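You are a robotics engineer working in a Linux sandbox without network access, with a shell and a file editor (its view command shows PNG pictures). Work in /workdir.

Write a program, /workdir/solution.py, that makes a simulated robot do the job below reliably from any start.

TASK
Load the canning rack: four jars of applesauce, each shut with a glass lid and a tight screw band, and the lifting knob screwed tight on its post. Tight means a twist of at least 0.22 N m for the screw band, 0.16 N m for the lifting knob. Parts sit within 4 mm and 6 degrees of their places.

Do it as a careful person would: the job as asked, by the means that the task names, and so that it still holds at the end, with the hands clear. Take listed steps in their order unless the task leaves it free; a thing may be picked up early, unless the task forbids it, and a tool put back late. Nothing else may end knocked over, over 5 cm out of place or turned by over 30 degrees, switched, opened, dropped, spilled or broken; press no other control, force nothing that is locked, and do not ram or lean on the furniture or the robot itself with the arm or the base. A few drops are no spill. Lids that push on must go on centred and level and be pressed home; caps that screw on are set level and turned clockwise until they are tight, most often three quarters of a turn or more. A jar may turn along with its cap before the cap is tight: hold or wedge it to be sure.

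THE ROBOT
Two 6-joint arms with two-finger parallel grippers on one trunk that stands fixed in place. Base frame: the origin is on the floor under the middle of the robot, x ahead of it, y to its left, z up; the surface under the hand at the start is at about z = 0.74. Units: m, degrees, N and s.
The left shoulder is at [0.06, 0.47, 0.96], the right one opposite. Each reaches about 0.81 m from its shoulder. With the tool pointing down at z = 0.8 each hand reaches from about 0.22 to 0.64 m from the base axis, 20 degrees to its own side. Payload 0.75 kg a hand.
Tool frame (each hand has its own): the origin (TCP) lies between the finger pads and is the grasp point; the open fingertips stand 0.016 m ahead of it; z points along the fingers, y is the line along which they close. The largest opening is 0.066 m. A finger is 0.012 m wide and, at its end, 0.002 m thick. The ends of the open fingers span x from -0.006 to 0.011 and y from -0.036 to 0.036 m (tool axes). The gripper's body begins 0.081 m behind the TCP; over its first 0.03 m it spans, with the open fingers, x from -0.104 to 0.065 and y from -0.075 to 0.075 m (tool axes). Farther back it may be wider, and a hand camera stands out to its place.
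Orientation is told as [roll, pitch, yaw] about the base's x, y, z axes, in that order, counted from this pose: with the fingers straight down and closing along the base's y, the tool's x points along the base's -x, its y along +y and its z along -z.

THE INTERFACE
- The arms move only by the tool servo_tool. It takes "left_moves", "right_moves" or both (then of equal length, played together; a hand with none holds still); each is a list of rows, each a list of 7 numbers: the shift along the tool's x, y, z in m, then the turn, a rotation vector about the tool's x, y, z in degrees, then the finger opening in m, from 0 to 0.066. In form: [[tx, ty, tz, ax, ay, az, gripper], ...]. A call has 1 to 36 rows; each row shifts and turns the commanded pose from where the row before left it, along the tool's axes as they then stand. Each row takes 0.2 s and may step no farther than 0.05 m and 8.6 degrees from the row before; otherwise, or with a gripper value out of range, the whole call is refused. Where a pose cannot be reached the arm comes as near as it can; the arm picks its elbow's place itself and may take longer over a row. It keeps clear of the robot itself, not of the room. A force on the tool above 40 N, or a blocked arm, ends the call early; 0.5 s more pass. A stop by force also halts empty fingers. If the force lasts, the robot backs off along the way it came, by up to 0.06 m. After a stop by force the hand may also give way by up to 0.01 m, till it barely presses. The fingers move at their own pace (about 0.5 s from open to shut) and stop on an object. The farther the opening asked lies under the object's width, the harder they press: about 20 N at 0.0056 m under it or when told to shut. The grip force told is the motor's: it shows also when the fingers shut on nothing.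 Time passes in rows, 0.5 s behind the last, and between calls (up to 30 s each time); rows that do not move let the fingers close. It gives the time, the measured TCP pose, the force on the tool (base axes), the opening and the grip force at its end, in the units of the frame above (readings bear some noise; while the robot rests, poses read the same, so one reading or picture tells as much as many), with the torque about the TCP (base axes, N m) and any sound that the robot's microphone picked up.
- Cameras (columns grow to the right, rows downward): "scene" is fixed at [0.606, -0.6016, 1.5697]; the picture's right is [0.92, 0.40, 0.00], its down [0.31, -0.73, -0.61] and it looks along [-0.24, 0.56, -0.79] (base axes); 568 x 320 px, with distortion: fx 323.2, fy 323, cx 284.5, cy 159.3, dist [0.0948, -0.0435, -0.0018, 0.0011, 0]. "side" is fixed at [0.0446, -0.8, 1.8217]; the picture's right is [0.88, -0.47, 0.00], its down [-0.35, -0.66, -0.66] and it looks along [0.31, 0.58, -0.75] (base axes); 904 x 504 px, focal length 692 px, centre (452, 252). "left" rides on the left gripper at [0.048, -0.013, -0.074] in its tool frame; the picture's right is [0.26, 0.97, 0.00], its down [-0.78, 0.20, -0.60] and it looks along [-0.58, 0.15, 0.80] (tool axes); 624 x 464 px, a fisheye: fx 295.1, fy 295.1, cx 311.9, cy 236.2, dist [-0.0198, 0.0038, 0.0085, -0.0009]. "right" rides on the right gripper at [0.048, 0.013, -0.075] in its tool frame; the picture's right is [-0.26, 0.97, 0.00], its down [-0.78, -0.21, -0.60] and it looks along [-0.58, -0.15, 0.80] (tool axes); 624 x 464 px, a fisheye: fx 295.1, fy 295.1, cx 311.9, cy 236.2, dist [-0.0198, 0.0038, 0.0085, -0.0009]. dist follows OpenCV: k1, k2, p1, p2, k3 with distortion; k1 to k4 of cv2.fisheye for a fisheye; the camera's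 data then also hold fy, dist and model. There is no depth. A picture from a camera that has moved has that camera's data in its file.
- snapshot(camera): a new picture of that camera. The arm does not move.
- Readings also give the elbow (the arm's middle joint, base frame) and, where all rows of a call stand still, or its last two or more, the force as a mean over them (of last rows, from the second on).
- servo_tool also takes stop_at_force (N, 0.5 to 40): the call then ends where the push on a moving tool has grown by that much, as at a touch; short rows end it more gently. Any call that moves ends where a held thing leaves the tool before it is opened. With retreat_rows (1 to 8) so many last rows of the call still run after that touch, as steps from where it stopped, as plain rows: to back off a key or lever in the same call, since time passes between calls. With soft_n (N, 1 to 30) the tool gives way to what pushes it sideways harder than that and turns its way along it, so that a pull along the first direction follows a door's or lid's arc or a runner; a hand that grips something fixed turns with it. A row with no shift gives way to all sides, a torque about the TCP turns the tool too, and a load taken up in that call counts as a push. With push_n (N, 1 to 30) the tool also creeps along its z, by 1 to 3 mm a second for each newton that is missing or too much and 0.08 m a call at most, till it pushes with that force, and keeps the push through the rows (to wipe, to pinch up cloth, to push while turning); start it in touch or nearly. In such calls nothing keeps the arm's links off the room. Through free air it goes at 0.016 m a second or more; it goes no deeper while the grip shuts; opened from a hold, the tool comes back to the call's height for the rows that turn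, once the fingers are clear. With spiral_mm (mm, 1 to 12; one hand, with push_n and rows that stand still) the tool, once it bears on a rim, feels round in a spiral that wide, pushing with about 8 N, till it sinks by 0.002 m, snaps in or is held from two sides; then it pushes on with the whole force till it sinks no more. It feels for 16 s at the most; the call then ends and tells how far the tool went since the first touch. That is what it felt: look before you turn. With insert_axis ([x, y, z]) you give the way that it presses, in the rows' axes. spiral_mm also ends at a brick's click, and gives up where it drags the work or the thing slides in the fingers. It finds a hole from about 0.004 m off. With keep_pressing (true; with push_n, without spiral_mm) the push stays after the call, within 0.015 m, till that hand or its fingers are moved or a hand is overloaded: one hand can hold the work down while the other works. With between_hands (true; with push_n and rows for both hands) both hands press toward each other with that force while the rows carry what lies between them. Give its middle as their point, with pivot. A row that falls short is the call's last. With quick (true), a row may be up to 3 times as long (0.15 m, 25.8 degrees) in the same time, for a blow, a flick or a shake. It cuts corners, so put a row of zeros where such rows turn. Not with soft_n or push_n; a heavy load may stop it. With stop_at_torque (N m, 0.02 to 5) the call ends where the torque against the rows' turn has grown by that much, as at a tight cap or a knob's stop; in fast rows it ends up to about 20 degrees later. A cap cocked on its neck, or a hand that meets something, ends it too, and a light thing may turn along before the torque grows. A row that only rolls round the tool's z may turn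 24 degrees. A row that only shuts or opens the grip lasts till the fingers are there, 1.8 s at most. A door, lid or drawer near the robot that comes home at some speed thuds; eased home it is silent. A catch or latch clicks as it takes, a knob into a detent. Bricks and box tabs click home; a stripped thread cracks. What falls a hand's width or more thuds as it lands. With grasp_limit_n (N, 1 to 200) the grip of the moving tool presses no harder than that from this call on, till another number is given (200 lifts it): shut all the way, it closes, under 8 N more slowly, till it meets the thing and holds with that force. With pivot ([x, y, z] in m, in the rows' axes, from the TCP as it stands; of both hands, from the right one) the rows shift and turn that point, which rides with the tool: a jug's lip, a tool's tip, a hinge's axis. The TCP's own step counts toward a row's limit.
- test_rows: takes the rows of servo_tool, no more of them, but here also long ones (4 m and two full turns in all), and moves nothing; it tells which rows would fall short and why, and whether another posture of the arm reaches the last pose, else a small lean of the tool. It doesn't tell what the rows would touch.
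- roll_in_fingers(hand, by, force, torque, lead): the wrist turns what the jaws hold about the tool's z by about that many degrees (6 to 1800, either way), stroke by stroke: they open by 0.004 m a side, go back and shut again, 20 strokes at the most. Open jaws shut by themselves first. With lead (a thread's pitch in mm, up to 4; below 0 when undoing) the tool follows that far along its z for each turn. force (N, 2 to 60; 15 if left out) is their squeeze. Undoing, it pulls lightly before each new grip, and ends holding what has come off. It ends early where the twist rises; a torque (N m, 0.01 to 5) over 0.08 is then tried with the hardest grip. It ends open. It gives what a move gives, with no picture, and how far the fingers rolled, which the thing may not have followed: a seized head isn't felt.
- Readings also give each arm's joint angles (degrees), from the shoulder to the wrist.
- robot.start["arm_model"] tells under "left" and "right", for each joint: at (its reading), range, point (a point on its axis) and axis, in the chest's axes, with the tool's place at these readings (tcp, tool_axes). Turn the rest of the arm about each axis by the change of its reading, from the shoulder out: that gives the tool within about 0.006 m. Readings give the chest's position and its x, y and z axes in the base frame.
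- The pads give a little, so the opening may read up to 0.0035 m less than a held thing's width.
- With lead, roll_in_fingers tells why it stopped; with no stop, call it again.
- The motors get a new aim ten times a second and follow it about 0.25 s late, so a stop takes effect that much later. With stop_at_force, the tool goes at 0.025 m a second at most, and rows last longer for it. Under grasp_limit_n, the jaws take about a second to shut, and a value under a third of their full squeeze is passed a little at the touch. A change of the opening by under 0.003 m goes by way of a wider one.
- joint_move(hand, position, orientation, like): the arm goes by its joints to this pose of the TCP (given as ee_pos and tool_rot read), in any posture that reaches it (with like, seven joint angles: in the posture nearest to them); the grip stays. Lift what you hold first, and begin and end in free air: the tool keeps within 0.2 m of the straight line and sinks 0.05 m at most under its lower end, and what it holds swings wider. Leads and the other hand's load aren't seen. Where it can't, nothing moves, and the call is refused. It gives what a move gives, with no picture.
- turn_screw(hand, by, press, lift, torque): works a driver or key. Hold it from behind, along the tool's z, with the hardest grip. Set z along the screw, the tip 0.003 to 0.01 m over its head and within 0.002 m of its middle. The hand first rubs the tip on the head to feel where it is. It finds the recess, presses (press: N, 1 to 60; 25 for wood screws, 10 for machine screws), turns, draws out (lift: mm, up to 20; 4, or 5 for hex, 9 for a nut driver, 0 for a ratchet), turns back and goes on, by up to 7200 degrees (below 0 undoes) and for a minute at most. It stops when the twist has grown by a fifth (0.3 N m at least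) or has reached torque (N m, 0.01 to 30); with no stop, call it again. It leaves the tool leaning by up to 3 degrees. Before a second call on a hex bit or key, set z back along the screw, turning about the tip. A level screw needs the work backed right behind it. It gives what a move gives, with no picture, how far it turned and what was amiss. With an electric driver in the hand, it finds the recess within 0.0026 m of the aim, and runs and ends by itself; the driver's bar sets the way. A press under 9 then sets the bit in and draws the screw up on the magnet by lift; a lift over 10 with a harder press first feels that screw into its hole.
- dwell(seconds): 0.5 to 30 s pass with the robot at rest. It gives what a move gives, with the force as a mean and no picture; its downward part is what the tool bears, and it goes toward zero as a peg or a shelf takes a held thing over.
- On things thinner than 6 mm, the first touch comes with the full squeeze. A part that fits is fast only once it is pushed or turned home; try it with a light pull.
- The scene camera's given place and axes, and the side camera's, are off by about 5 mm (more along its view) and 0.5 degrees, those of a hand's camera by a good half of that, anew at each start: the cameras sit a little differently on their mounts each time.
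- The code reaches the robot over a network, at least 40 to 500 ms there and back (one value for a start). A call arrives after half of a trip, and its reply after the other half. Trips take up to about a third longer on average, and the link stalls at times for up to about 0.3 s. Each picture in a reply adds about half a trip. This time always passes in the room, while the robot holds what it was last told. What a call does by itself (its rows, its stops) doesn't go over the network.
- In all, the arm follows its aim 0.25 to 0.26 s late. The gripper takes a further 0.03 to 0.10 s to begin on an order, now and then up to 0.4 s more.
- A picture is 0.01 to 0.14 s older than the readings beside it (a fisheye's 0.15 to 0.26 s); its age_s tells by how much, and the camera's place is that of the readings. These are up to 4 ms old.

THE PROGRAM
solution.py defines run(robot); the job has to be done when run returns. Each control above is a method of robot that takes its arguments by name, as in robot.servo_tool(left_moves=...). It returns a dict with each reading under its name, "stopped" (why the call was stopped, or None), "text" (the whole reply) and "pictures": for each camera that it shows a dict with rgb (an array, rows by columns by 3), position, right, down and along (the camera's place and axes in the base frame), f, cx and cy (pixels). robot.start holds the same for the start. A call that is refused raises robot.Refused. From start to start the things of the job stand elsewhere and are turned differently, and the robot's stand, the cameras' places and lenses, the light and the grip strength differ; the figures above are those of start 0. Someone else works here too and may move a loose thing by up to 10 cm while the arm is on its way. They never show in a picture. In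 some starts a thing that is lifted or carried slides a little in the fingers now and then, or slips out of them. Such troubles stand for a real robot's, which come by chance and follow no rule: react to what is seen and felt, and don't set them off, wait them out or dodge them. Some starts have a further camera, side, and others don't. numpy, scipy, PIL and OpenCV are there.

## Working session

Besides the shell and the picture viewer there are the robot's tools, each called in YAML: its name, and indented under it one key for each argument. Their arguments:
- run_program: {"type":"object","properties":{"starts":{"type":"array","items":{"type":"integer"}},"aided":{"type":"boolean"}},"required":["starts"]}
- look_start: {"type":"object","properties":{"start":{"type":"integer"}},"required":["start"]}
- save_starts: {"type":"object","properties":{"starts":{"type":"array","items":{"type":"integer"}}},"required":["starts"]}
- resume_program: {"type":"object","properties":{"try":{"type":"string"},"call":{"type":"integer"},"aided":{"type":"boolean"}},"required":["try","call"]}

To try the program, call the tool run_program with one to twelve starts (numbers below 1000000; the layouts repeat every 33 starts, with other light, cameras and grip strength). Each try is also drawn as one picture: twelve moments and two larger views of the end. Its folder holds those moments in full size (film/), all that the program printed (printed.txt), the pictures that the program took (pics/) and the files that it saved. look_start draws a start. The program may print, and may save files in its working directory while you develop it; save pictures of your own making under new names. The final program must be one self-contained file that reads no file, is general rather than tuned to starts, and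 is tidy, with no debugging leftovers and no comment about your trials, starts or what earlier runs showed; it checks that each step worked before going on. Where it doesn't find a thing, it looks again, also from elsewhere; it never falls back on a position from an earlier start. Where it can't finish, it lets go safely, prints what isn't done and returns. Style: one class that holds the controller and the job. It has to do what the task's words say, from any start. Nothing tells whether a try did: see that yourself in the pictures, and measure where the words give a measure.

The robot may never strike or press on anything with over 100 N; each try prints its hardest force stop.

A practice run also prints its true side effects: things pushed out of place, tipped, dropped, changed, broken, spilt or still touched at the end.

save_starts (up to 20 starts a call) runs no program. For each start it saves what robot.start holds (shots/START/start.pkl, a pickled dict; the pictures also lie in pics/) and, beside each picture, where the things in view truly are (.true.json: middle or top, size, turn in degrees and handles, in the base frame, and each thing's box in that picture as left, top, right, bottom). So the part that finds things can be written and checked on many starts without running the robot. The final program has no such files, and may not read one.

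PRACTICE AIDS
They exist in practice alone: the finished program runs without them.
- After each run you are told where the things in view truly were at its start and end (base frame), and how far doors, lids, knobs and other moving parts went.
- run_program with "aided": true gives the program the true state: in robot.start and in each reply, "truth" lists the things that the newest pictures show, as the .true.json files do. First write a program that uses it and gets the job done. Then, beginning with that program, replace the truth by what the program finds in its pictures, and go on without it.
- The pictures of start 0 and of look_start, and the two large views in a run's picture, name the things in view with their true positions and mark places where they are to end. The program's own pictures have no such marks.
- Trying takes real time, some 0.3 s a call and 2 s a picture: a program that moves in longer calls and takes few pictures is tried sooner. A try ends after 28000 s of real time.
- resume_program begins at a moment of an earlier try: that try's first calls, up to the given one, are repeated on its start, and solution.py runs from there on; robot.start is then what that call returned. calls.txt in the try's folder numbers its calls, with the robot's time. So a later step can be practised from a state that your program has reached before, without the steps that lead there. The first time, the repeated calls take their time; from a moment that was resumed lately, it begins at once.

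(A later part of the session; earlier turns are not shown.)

```bash
cd /workdir && sed -n 520,1117p src/c_job.py | head -330
```

```text
        if fit.score < 0.45:
            raise RuntimeError("the rack is not found")
        self.rack = self.rack or Record(kind="rack", at=fit.at, axes=fit.axes)
        quarters = round(turn_of(fit.axes.T @ self.rack.axes)[2] / 90)
        self.shift_rack(fit.at, fit.axes @ about(Z, 90 * quarters))
        self.clear_maps()
        for view in views:
            self.note(view)
        self.things = [thing for thing in self.things if self.in_rack(thing) or any(thing.view is view for view in views)]
        self.extent, self.blocked = table_outline(self.ground | self.footprints(0.005)), find_board(views)
        self.ground &= self.extent & ~self.blocked
        for view, thing in product(views, self.things):
            hide(view, envelope(thing, 0.004))
        self.obstacles, self.mapped = find_obstacles(views, self.ground, self.footprints(0.02) | self.blocked), True

    def search(self, kinds):
        """Look closely at the patches of the table that something unknown covers, till one of these kinds is seen."""
        unknown = self.extent & discs([(*shoulder(hand)[:2], 0.74) for hand in SIDE]) & (abs(CELLS[..., 1]) < 0.45)
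        unknown &= ~(self.ground | self.footprints(0.015) | discs(self.obstacles))
        for _ in range(8):
            cover = ring_mean(np.float32(unknown), 0, 0.024) * self.chance.uniform(0.8, 1, unknown.shape)
            if self.loose(kinds) or cover.max() < 0.3:
                return
            point = CELLS.reshape(-1, 3)[cover.argmax()]
            hand = nearer_hand(point)
            self.use(hand)
            self.look_at(hand, point, pointing(bearing(hand, point) + self.chance.uniform(-40, 40)), AHEAD + Z * 0.04)
            unknown &= ~discs([(*point[:2], 0.06)])

    def learn_arms(self, shots):
        """Learn from the first pictures how each camera sees the table, where it sits, and its arm's errors."""
        for hand, arm in self.arms.items():
            own = [shot for shot in shots if shot.hand == hand]
            arm.table = table_colour([shot.rgb for shot in own])
            fits = [trace([self.close_view(shot)], finger_outlines(shot.opening), np.zeros(3), np.eye(3),
                          (0.01, 0.01, 0.006), 0.005, reaches=(16, 10, 6, 4, 3, 3)) for shot in own]
            arm.camera.eye = arm.camera.eye - np.median([fit.at for fit in fits], 0)
        for slack in (0.02, 0.008):
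            sightings = [found for shot in shots for found in detect(self.view_of(shot), slack, LOOSE)]
            if len(sightings) < 10:
                raise RuntimeError("too little is seen on the table")
            for hand, error in calibrate(sightings).items():
                self.arms[hand].error = error
        self.calibrated = True

    # Planning

    def in_rack(self, thing):
        return length((thing.at - self.rack.at)[:2]) < RACK_RADIUS

    def footprints(self, margin):
        circles = [(*thing.at[:2], PARTS[thing.kind].radius + margin) for thing in self.things]
        return discs([(*self.rack.at[:2], RACK_RADIUS + margin), *circles])

    def table_room(self):
        """A map of how far each cell lies from the table's edges and from all that is not to be moved."""
        free = cv2.morphologyEx(np.uint8(self.ground | self.footprints(0.006)), cv2.MORPH_CLOSE, np.ones((7, 7)))
        return cv2.distanceTransform(np.uint8(free & ~self.blocked & ~discs(self.obstacles)), cv2.DIST_L2, 5) * CELL

    def spots(self, thing, movable=()):
        """Places on the table where a thing could stand, and a cost for how cramped each one is."""
        cells = CELLS[::5, ::5].reshape(-1, 3)
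        room = np.minimum(on_map(self.table_room(), cells), self.gap(cells[:, None], [thing, *movable]))
        room -= PARTS[thing.kind].radius
        return cells[room > 0.008], 200 * np.clip(0.022 - room[room > 0.008], 0, 1)

    def stance_costs(self, hand, kind, at, axes, without, bold=False):
        """The cost of each stance for holding a part here; infinite where it is out of reach or not clear.

        A bold stance may use up the margins that are otherwise kept.
        """
        position, tool = grip_pose(kind, at, axes, bearing(hand, at) + YAWS, TILTS)
        low, high = inverse(hand, position, tool), inverse(hand, position + Z * 0.03, tool)
        usable = reachable(low, bold) & reachable(high, bold) & (bold | (TILTS <= 50))
        costs = np.full(YAWS.shape, np.inf)
        if usable.any():
            points = hand_points(jaws_for(kind))
            body, points = points[:, 2] < -0.03, placed(points, position[usable], tool[usable])
            floor = TABLE + 0.004 * (1 - on_map(self.ground, points))
            sunk = np.clip(floor - points[..., 2], 0, 1).max(1)
            gap = np.minimum(self.gap(points, without), points[:, body, 2].min(1) - TABLE)
            cost = TILTS[usable] / 12 + (YAWS[usable] / 50) ** 2 + np.clip((45 - high[usable, 2]) / 10, 0, 9) ** 2
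            cost += np.clip((0.014 - gap) / 0.005, 0, 9) ** 2 + sunk * 700
            costs[usable] = np.where(gap > LEAST_GAP[bold], cost, np.inf)
        return costs

    def plan(self, thing, goals, upright=False, bold=False):
        """The cheapest way for one hand to take a thing to one of these goals with an unchanged tilt, if any."""
        best = None
        for hand in SIDE:
            taking = self.stance_costs(hand, thing.kind, thing.at, thing.axes, [thing], bold)
            taking += self.chance.uniform(0, 0.3 + self.unease, taking.shape)
            taking[upright & (TILTS > 0)] = np.inf
            for goal in goals if np.isfinite(taking).any() else ():
                without = [thing, goal.base] if goal.base.kind in JARS or thing.kind == "knob" else [thing]
                putting = self.stance_costs(hand, thing.kind, place_of(goal), np.eye(3), without, bold)
                costs = taking.min(1) + putting.min(1) + goal.cost
                row = costs.argmin()
                if costs[row] < (best.cost if best else np.inf):
                    best = Record(thing=thing, goal=goal, hand=hand, cost=costs[row], bold=bold, tilt=TILTS[row, 0],
                                  take=YAWS[row, taking[row].argmin()], put=YAWS[row, putting[row].argmin()])
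        return best

    def relay(self, thing, goals, upright, bold):
        """A plan that takes a thing to a place on the table from which it can reach one of these goals, if any."""
        if not any(np.isfinite(self.stance_costs(hand, thing.kind, thing.at, thing.axes, [thing], bold)).any()
                   for hand in SIDE):
            return None
        cells, costs = self.spots(thing)
        reach = length((cells - shoulder(nearer_hand(place_of(goals[0]))))[:, :2])
        costs = costs + 10 * length(cells - thing.at) + 100 * np.clip(reach - UPRIGHT_REACH, 0, 1)
        for cell in cells[np.argsort(costs)][::3]:
            plan = self.plan(thing, [on_table(cell)], False, bold)
            pose, (thing.at, thing.axes) = (thing.at, thing.axes), (cell, np.eye(3))
            onward = plan and self.plan(thing, goals[:3], upright)
            thing.at, thing.axes = pose
            if onward:
                return plan
        return None

    def plan_for_any(self, things, goals, upright=False):
        """The cheapest plan for any of these things; failing that, a way by another place, or else a bold plan."""
        for bold in (False, True):
            plans = [plan for plan in (self.plan(thing, goals, upright, bold) for thing in things) if plan]
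            if plans:
                return min(plans, key=lambda plan: plan.cost)
            for thing in things if goals else ():
                plan = self.relay(thing, goals, upright, bold)
                if plan:
                    return plan
        self.mapped = False
        raise RuntimeError(f"no hand can take a {things[0].kind} to its place")

    def can_screw_at(self, at, without):
        """Whether the right hand can turn a band on a jar here, and the left hand can come to hold the jar."""
        position, tool = grip_pose("shut", at, np.eye(3), np.arange(0, 360, 15), np.zeros(24))
        return (length((at - shoulder("right"))[:2]) < UPRIGHT_REACH + 0.008 and length(at - shoulder("left")) < 0.77
                and length((at - self.rack.at)[:2]) > RACK_RADIUS and on_map(self.table_room(), at[None]) > 0.025
                and self.gap(placed(hand_points(OPEN), position, tool), without).min() > 0.005)

    def rack_goal(self):
        """The nearest place for the rack at which a hand can reach its post from straight above."""
        reach = length((self.rack.at - shoulder(nearer_hand(self.rack.at)))[:2])
        if reach < UPRIGHT_REACH + 0.008:
            return self.rack.at
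        goals = np.vstack([ring(UPRIGHT_REACH - 0.005, TABLE, shoulder(hand), count=360) for hand in SIDE])
        ways = self.rack.at + np.linspace(0.2, 1, 9)[:, None, None] * (goals - self.rack.at)
        lack = np.clip(RACK_RADIUS + 0.005 - on_map(self.table_room(), ways).min(0), 0, 1)
        return goals[np.argmin(length(goals - self.rack.at) + 20 * lack)]

    # Handling

    def approach(self, hand, thing, kind, yaw=0, tilt=0, bold=False):
        """Bring the open hand just above a thing; returns the pose in which to hold it as this kind of part."""
        self.use(hand)
        self.set_jaws(hand, jaws_for(kind))
        yaw = yaw + bearing(hand, thing.at)
        if not thing.gauged:
            self.inspect(hand, thing, thing.axes @ pointing(yaw, tilt), AHEAD)
        part = PARTS[kind]
        above = Z * (part.height - part.hold + part.depth + 0.006)
        position, axes = grip_pose(kind, thing.at, thing.axes, yaw, tilt)
        self.travel(hand, position + above + Z * 0.012, axes)
        for _ in range(3):
            self.settle(hand, position + above, axes, 0.001)
            self.look(hand)
            if not self.knows(thing):
                raise RuntimeError(f"the {kind} has been moved")
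            aimed, (position, axes) = position, grip_pose(kind, thing.at, thing.axes, yaw, tilt)
            if length((position - aimed)[:2]) < 0.0015:
                break
        if self.gap(placed(hand_points(jaws_for(kind)), position, axes), [thing]) < LEAST_GAP[bold] - 0.004:
            raise RuntimeError(f"something stands in the way beside the {kind}")
        return position, axes

    def take_hold(self, hand, kind, position, axes, slack=0.003):
        if self.reach_down(hand, position, axes) > 0.0045:
            raise RuntimeError(f"the fingers do not get down beside the {kind}")
        self.grip(hand, kind, slack)

    def take_along(self, hand, thing):
        """Count a thing as part of the hand."""
        position, axes = self.pose(hand)
        self.forget(thing)
        self.arms[hand].held = Record(kind=thing.kind, at=(thing.at - position) @ axes * [1, 0, 1],
                                      axes=axes.T @ thing.axes, score=0.0, refuges=0)

    def let_go(self, hand):
        """Open the hand and draw it up; returns the thing that it held, as it then stands."""
        arm, (position, axes) = self.arms[hand], self.pose(hand)
        held, arm.held = arm.held, None
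        self.set_jaws(hand, jaws_for(held.kind) if held else OPEN)
        self.move(hand, position + Z * 0.035, within_reach(hand, position + Z * 0.035, axes), 0.01)
        if held:
            return Record(kind=held.kind, at=position + axes @ held.at, axes=np.eye(3), range=0.2, sightings=2,
                          view=None, gauged=False)

    def withdraw(self, hand):
        self.let_go(hand)
        self.roll(hand, -self.joints(hand)[5])

    def holding(self, hand, place, axes):
        """The tool pose near these axes in which the held part stands level, with its foot at a place."""
        held = self.arms[hand].held
        level = leaning(axes @ held.axes[:, 2], 25).T @ axes
        posed = within_reach(hand, place + Z * 0.012 - level @ held.at, level)
        return place - posed @ held.at, posed

    def sight_goal(self, hand, goal, axes):
        """Measure a goal and the held part in one picture."""
        part, base = PARTS[self.arms[hand].held.kind], goal.base
        if base.kind in JARS:
            return self.inspect(hand, base, axes, BESIDE)
        view = self.look_at(hand, place_of(goal) + Z * goal.sink, axes, BESIDE + Z * part.hold / 2)
        if base is self.rack:
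            return self.check_rack(view)
        covered = 1 - shade_round(view, "bare", ring(part.radius, TABLE, base.at))
        if self.gap(base.at[None]) < part.radius or not self.mapped and covered.sum() > 8:
            self.shun(base.at)

    def shun(self, place):
        self.blocked |= discs([(*place[:2], 0.02)])
        raise RuntimeError("the place is taken")

    def put_down(self, hand, goal, yaw, tilt):
        """Lower the held part into its goal, and try again close by while it does not sink in."""
        held, base = self.arms[hand].held, goal.base
        axes = pointing(yaw + bearing(hand, place_of(goal)), tilt)
        for tries, aside in enumerate(SEARCH, 1):
            self.sight_goal(hand, goal, axes)
            askew = held.score <= 0.5 or lean_of(axes @ held.axes[:, 2]) > 20
            if not self.holds(hand, held.kind) or askew and (base.kind != "table" or tries > 1):
                raise RuntimeError(f"the {held.kind} has slipped in the fingers")
            above, posed = self.holding(hand, place_of(goal) + aside + Z * (goal.sink + 0.004), axes)
            below = above - Z * (goal.sink + 0.005)
            if held.kind == "lid" and base.kind in JARS:
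                # Fingers that reach past the rim would grip the jar too.
                tips = placed(hand_points(self.width(hand)), below, posed)[:, 2].min()
                below[2] += max(0, base.at[2] + JAR_RIM - 0.001 - tips)
            self.travel(hand, above + Z * 0.012, posed)
            self.settle(hand, above, posed, 0.003 if base.kind == "table" else 0.0008)
            if self.lower(hand, below, posed) < goal.slack and self.sits(hand, base):
                return
            self.move(hand, above + Z * 0.004, posed)
            if base.kind == "table" and tries > 1:
                self.shun(base.at)
        raise RuntimeError(f"the {held.kind} does not go into its place")

    def sits(self, hand, base):
        """Whether a lid or a band has stayed level as it went onto its jar, and whether the knob is on its stud."""
        held = self.arms[hand].held
        if base.kind in JARS:
            axes = self.view_of(self.snapshot(hand)).tool[1]
            return held.score > 0.65 and lean_of(axes @ held.axes[:, 2]) < 12
        return held.kind != "knob" or base is not self.rack or self.catches(hand)

    def carry_out(self, plan):
        """Pick a thing up, put it down at its goal and see that it is there."""
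        hand, thing, base = plan.hand, plan.thing, plan.goal.base
        if thing.kind == "lid" and not thing.gauged:
            return self.gauge(hand, thing)
        if base is self.rack:
            self.inspect_rack(hand)
        pose = self.approach(hand, thing, thing.kind, plan.take, plan.tilt, plan.bold)
        thing.gauged = False
        self.take_hold(hand, thing.kind, *pose)
        self.take_along(hand, thing)
        self.put_down(hand, plan.goal, plan.put, plan.tilt)
        axes, thing = self.pose(hand)[1], self.let_go(hand)
        if base.kind in JARS:
            thing, base.kind = base, "lidded" if thing.kind == "lid" else "banded"
        elif base is self.rack and thing.kind == "knob":
            self.knob_on = True
            return
        else:
            self.things.append(thing)
        self.inspect(hand, thing, axes, AHEAD)

    def set_aside(self, thing, wanted):
        """Move a thing to a free place outside the wanted ones, away from the rack's way and the right hand's work."""
        cells, costs = self.spots(thing)
        in_way = distance_to_line(cells, self.rack.at, self.rack_goal()) < RACK_RADIUS + 0.045
        in_work = (length((cells - shoulder("right"))[:, :2]) < UPRIGHT_REACH + 0.07) & (cells[:, 1] > -0.2)
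        costs = costs + 10 * length(cells - thing.at) + 5 * in_way + 2 * in_work + 100 * wanted(cells)
        order = np.argsort(costs)[:120:2]
        self.carry_out(self.plan_for_any([thing], [on_table(cells[i], costs[i]) for i in order if costs[i] < 100]))

    # Screwing

    def square_lid(self, jar):
        """Pinch a lid and its jar's neck together, crosswise, so that a lid which rests on the rim drops in."""
        position, axes = self.approach("right", jar, "shut", self.chance.uniform(20, 70))
        self.take_hold("right", "lid", np.append(position[:2], TABLE + BAND_HOLD), axes, 0.007)
        self.set_jaws("right", OPEN)
        self.roll("right", 90)
        self.grip("right", "lid", 0.007)
        self.let_go("right")
        self.inspect("right", jar, self.upright("right"), AHEAD)
        self.squared = jar

    def rewind(self, hand, kind, position):
        """Let go of a cap, turn the wrist back and take hold again."""
        self.set_jaws(hand, jaws_for(kind))
        self.roll(hand, -WRIST_RANGE - self.joints(hand)[5])
        self.take_hold(hand, kind, position, self.upright(hand))

    def catches(self, hand):
        """Give the held knob a part of a turn; tells whether it then withstands a light pull."""
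        self.roll(hand, 120, 16)
        position, axes = self.pose(hand)
        self.move(hand, position + Z * 0.014, axes, 0.004)
        if self.pose(hand)[0][2] > position[2] + 0.008 and self.push(hand) > -5:
            self.roll(hand, -120)
            return False
        self.move(hand, position, axes, 0.004)
        return True

    def tighten(self, hand, kind, position, step, strokes):
        """Turn a cap clockwise, stroke by stroke, until it resists with plenty of twist or all the fingers give."""
        enough, plenty = TWISTS[kind]
        for _ in range(strokes):
            felt = peak = 0
            while self.joints(hand)[5] < WRIST_RANGE - 5 and self.holds(hand, kind):
                if felt < 0.1:
                    self.roll(hand, WRIST_RANGE - self.joints(hand)[5], step, stop_at_torque=0.13)
                self.roll(hand, 3 if felt < 0.25 else 1.5)
                felt = self.reading[hand + "_wrist_torque"][2]
                if felt > plenty or peak > max(enough, felt):
                    return
                peak = max(peak, felt)
```

```bash
cd /workdir && sed -n 850,1117p src/c_job.py
```

```text
            self.rewind(hand, kind, position)
        raise RuntimeError("the thread does not get tight")

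    def side_pose(self, foot, jar):
        """The lowest clear pose in which the left hand can hold a jar from the side, above where it stands."""
        for height, yaw in product(np.arange(0.08, 0.24, 0.01), (0, -10, 10, -20, 20, -30)):
            position, axes = foot + Z * height, pointing(bearing("left", foot) + yaw, 90)
            way = position - np.outer(np.linspace(0, STANDOFF, 7), axes[:, 2])
            points = placed(hand_points(OPEN), way, axes)
            if (points[..., 2].min() > TABLE + 0.025 and self.gap(points, [jar]).min() > 0.015
                    and inverse("left", way[-1], axes, -1)[4] > -100):
                break
        return position, axes

    def screw_band(self, jar):
        """Start a band on the table, then lift the jar by it and tighten it against the left hand."""
        position, axes = self.approach("right", jar, "shut")
        foot = np.append(position[:2], TABLE)
        self.rewind_above("right", "shut", foot + Z * BAND_HOLD, axes)
        self.roll("right", 2 * WRIST_RANGE, 20)
        self.rewind("right", "shut", np.append(self.pose("right")[0][:2], TABLE + BAND_HOLD))
        self.roll("right", 40, 20)
        hold, side = self.side_pose(foot, jar)
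        low = self.pose("right")[0]
        hoist = self.hoist = Record(low=low, top=low + Z * (hold[2] - SIDE_HOLD - TABLE), hold=hold, side=side,
                                    standby=hold - STANDOFF * side[:, 2], regrips=0)
        self.swing("left", *level_pose("left"), -1)
        self.travel("left", *aloft(hoist.standby, side))
        self.travel("left", hoist.standby, side)
        self.move("right", hoist.top, self.upright("right"), 0.012)
        self.hold_from_side(jar, foot + self.pose("right")[0] - low, side)
        hoist.top = self.pose("right")[0] + Z * (TABLE + BAND_HOLD - low[2])
        self.tighten("right", "shut", hoist.top, 5, 4)
        jar.kind, jar.at[2] = "shut", TABLE
        self.end_hoist()
        self.inspect("right", jar, pointing(bearing("right", jar.at)), AHEAD)

    def end_hoist(self):
        """Set the hanging jar back on the table, and take both hands away from it."""
        hoist = self.hoist
        if self.arms["left"].opening == 0:
            hoist.regrips += 1
            if self.width("left") > 0.04 and not self.holds("right", "shut", 0.0015) and hoist.regrips < 4:
                self.rewind("right", "shut", hoist.top)
            self.set_jaws("left", OPEN)
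        if length(self.pose("left")[0] - hoist.hold) < STANDOFF - 0.01:
            self.move("left", hoist.standby, hoist.side)
        if not self.arms["right"].held:
            if self.holds("right", "shut", 0.008):
                self.lower("right", hoist.low - Z * 0.002, self.upright("right"))
            self.withdraw("right")
        self.hoist = None
        self.park("left")

    def rewind_above(self, hand, kind, position, axes):
        """Turn the open hand back to the start of its range, go down and take hold of a cap."""
        self.roll(hand, -WRIST_RANGE - self.joints(hand)[5])
        self.take_hold(hand, kind, position, axes @ about(Z, -WRIST_RANGE - self.posture(hand, position, axes)[5]))

    def hold_from_side(self, jar, at, side):
        """Find the jar that hangs in the right hand, and grip its body with the left one."""
        fit = trace([self.view_of(self.snapshot("left"))], [SHUT_JAR], at, np.eye(3),
                    (0.004, 0.004, 0.002), 2, pivot=0.07, reaches=(20, 12, 8, 5, 3))
        if fit.score < 0.34:
            jar.kind = "lidded"
            self.take_along("right", Record(kind="band", at=at + Z * LID_SEAT, axes=np.eye(3)))
            raise RuntimeError("the jar has not come up with its band")
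        hold = fit.at + SIDE_HOLD * fit.axes[:, 2]
        self.settle("left", hold - 0.05 * side[:, 2], side, 0.0012, -0.012 * side[:, 2])
        self.move("left", hold, side, 0.008)
        if length(self.pose("left")[0] - hold) > 0.008:
            raise RuntimeError("the left hand does not get round the jar")
        self.grip("left", "jar", 0.008)

    def screw_knob(self, hand):
        self.inspect_rack(hand)
        self.set_jaws(hand, jaws_for("knob"))
        position, axes = grip_pose("knob", self.rack.at + Z * 0.108, np.eye(3), bearing(hand, self.rack.at), 0)
        self.travel(hand, position + Z * 0.04, axes)
        self.settle(hand, position + Z * 0.028, axes, 0.0007)
        self.knob_on = False
        self.rewind_above(hand, "knob", position, axes)
        self.knob_on = True
        self.tighten(hand, "knob", position, 16, 12)
        self.knob_tight = True
        self.withdraw(hand)

    # The job

    def shut_next_jar(self, jars):
        """Take the jar that is furthest along one step further."""
        stage = max(JARS.index(jar.kind) for jar in jars)
        jars = [jar for jar in jars if jar.kind == JARS[stage]]
        ready = [jar for jar in jars if self.can_screw_at(jar.at, [jar])]
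        if not ready:
            self.bring_to_work(min(jars, key=lambda jar: length(jar.at - shoulder("right"))))
        elif ready[0].kind == "banded":
            self.screw_band(ready[0])
        elif ready[0].kind == "lidded" and ready[0] is not self.squared:
            self.square_lid(ready[0])
        else:
            kind, sink, slack = ("lid", 0.0055, 0.003) if ready[0].kind == "jar" else ("band", 0.013, 0.008)
            self.carry_out(self.plan_for_any(self.needed(kind), [seat(ready[0], Z * LID_SEAT, sink, slack)]))

    def bring_to_work(self, jar):
        """Bring a jar to where its band can be screwed on, or clear such a place."""
        others = [thing for thing in self.things if thing is not jar and not self.in_rack(thing)]
        for movable in [[], *([other] for other in others), others]:
            cells, costs = self.spots(jar, movable)
            reach = length((cells - shoulder("right"))[:, :2])
            costs = costs + 20 * length(cells - shoulder("left")) + 40 * np.clip(reach - 0.53, 0, 1)
            order = [i for i in np.argsort(costs) if reach[i] < UPRIGHT_REACH and costs[i] < 19][:30]
            goals = [on_table(cells[i], costs[i]) for i in order if self.can_screw_at(cells[i], [jar, *movable])]
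            if goals and not movable:
                return self.carry_out(self.plan_for_any([jar], goals))
            if goals:
                at = goals[0].base.at
                blocker = min(movable, key=lambda thing: length(thing.at - at))
                return self.set_aside(blocker, lambda cells: length(cells - at) < 0.11)
        raise RuntimeError("there is no room to work")

    def empty_wells(self):
        """The empty wells as goals; those far from the arms are to be filled first."""
        wells = [seat(self.rack, well + Z * PLATE, WELL_RIM - PLATE + 0.003, 0.009) for well in WELLS]
        for well in wells:
            well.cost = -150 * length(place_of(well) - shoulder(nearer_hand(place_of(well))))
        return [well for well in wells if all(length(jar.at - place_of(well)) > 0.02 for jar in self.known(*JARS))]

    def drag_rack(self, goal):
        """Clear the rack's way, then pull it by its post to where the knob can be screwed on."""
        for thing in self.things:
            way = RACK_RADIUS + PARTS[thing.kind].radius + 0.008
            if not self.in_rack(thing) and distance_to_line(thing.at, self.rack.at, goal) < way:
                return self.set_aside(thing, lambda cells: distance_to_line(cells, self.rack.at, goal) < way + 0.012)
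        hand = nearer_hand(goal)
        self.inspect_rack(hand)
        self.set_jaws(hand, 0.04)
        post = self.rack.at + Z * 0.106
        axes = within_reach(hand, post + Z * 0.04, pointing(bearing(hand, post)))
        self.travel(hand, post + Z * 0.045, axes)
        self.settle(hand, post + Z * 0.035, axes, 0.002)
        self.lower(hand, post, axes)
        self.set_jaws(hand, 0)
        if not 0.004 < self.width(hand) < 0.02:
            raise RuntimeError("the hand has missed the post")
        start = self.pose(hand)[0]
        self.move(hand, post + goal - self.rack.at, axes, 0.008)
        self.shift_rack(self.rack.at + self.pose(hand)[0] - start, self.rack.axes)
        self.set_jaws(hand, 0.04)
        self.move(hand, self.pose(hand)[0] + Z * 0.04, axes)
        self.inspect_rack(hand)

    def loose(self, kinds):
        """The things of these kinds outside the rack: the sure ones, or else those that were only glimpsed."""
        things = [thing for thing in self.things if thing.kind in kinds and not self.in_rack(thing)]
        return list(filter(is_sure, things)) or things

    def needed(self, *kinds):
        """The loose things of these kinds. If a search finds none, the whole table has to be looked over again."""
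        if not self.loose(kinds):
            self.search(kinds)
        if not self.loose(kinds):
            self.mapped = False
            raise RuntimeError(f"no {kinds[0]} is in sight")
        return self.loose(kinds)

    def loaded(self):
        return [jar for jar in self.known("shut", "banded") if self.rack and self.in_rack(jar)]

    def step(self):
        """Do the next thing that the job needs."""
        if not self.mapped:
            return self.survey()
        loose = self.needed(*JARS) if len(self.loaded()) < 4 else []
        shut = [jar for jar in loose if jar.kind == "shut"]
        unshut = [jar for jar in loose if jar.kind != "shut"]
        plans = [plan for plan in (self.plan(jar, self.empty_wells()) for jar in shut) if plan]
        in_work = [jar for jar in shut if self.can_screw_at(jar.at, [jar])]
        goal = self.rack_goal()
        if plans:
            self.carry_out(min(plans, key=lambda plan: plan.cost))
        elif unshut and in_work:
            self.set_aside(in_work[0], lambda cells: length((cells - shoulder("right"))[:, :2]) < UPRIGHT_REACH + 0.05)
        elif unshut:
            self.shut_next_jar(unshut)
        elif goal is not self.rack.at:
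            self.drag_rack(goal)
        elif shut:
            self.carry_out(self.plan_for_any(shut, self.empty_wells()))
        elif not self.knob_on:
            self.carry_out(self.plan_for_any(self.needed("knob"), [seat(self.rack, Z * 0.111, 0.006, 0.006)], True))
        else:
            self.screw_knob(nearer_hand(self.rack.at))

    def recover(self):
        """Set down what the hands still hold, and draw them back."""
        self.reading, self.squared = self.robot.dwell(seconds=0.5), None
        if self.hoist:
            self.end_hoist()
        for hand, arm in self.arms.items():
            if arm.held and self.width(hand) < 0.02:
                arm.held, self.mapped = None, False
            if arm.held:
                self.set_down(hand)
            elif self.joints(hand)[4] < 0:
                self.park(hand)
            elif not arm.parked:
                self.withdraw(hand)

    def set_down(self, hand):
        """Take a held part, however it sits in the fingers, to a free place, and feel the way down till it stands."""
        held, (position, axes) = self.arms[hand].held, self.pose(hand)
        held.refuges += 1
        place = np.append((position + axes @ held.at)[:2], TABLE)
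        if held.refuges < 5:
            goal, axes = self.refuge(hand)
            self.sight_goal(hand, goal, axes)
            place = place_of(goal)
            self.travel(hand, *self.holding(hand, place + Z * 0.04, axes))
        position, axes = self.holding(hand, place, axes)
        for height in np.arange(self.pose(hand)[0][2], position[2] - 0.012, -0.004):
            self.move(hand, np.append(position[:2], height), axes)
            if self.pose(hand)[0][2] - height > 0.009 or self.push(hand) > 9:
                break
        thing = self.let_go(hand)
        thing.at = place
        self.things.append(thing)

    def refuge(self, hand):
        """A free place nearby for the held part, and the tool's axes with which it stands there."""
        held = self.arms[hand].held
        row = np.argmin(abs(TILTS[:, 0] - np.degrees(np.arcsin(-held.axes[0, 2]))))
        cells, costs = self.spots(held)
        costs = costs + 20 * length(cells - self.pose(hand)[0]) + self.chance.uniform(0, 1 + self.unease, len(costs))
        for limit, cell in product((6, np.inf), cells[np.argsort(costs)]):
            stances = self.stance_costs(hand, held.kind, cell, np.eye(3), [], limit > 6)[row]
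            if stances.min() < limit:
                return on_table(cell), pointing(bearing(hand, cell) + YAWS[row, stances.argmin()], TILTS[row, 0])
        raise RuntimeError(f"there is no room to set the {held.kind} down")

    def missing(self):
        """What is not done, in words."""
        count = 4 - len(self.loaded())
        return [f"{count} jars are not shut and loaded"] * (count > 0) + ["the knob is not tight"] * (not self.knob_tight)

    def run(self):
        failures, troubled = [], False
        for _ in range(150):
            try:
                if troubled:
                    self.recover()
                    troubled = False
                if self.missing() and len(failures) <= MAX_FAILURES:
                    self.step()
                    self.unease *= 0.7
                    continue
                for hand in SIDE:
                    self.park(hand)
                break
            except (RuntimeError, ValueError, IndexError, self.robot.Refused) as trouble:
                failures.append(trouble)
                troubled, self.unease = True, self.unease + 1
        if self.missing():
            print("Not done:", "; ".join(self.missing()), *(f"({trouble})" for trouble in failures[-1:]))


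def run(robot):
    CanningJob(robot).run()
```

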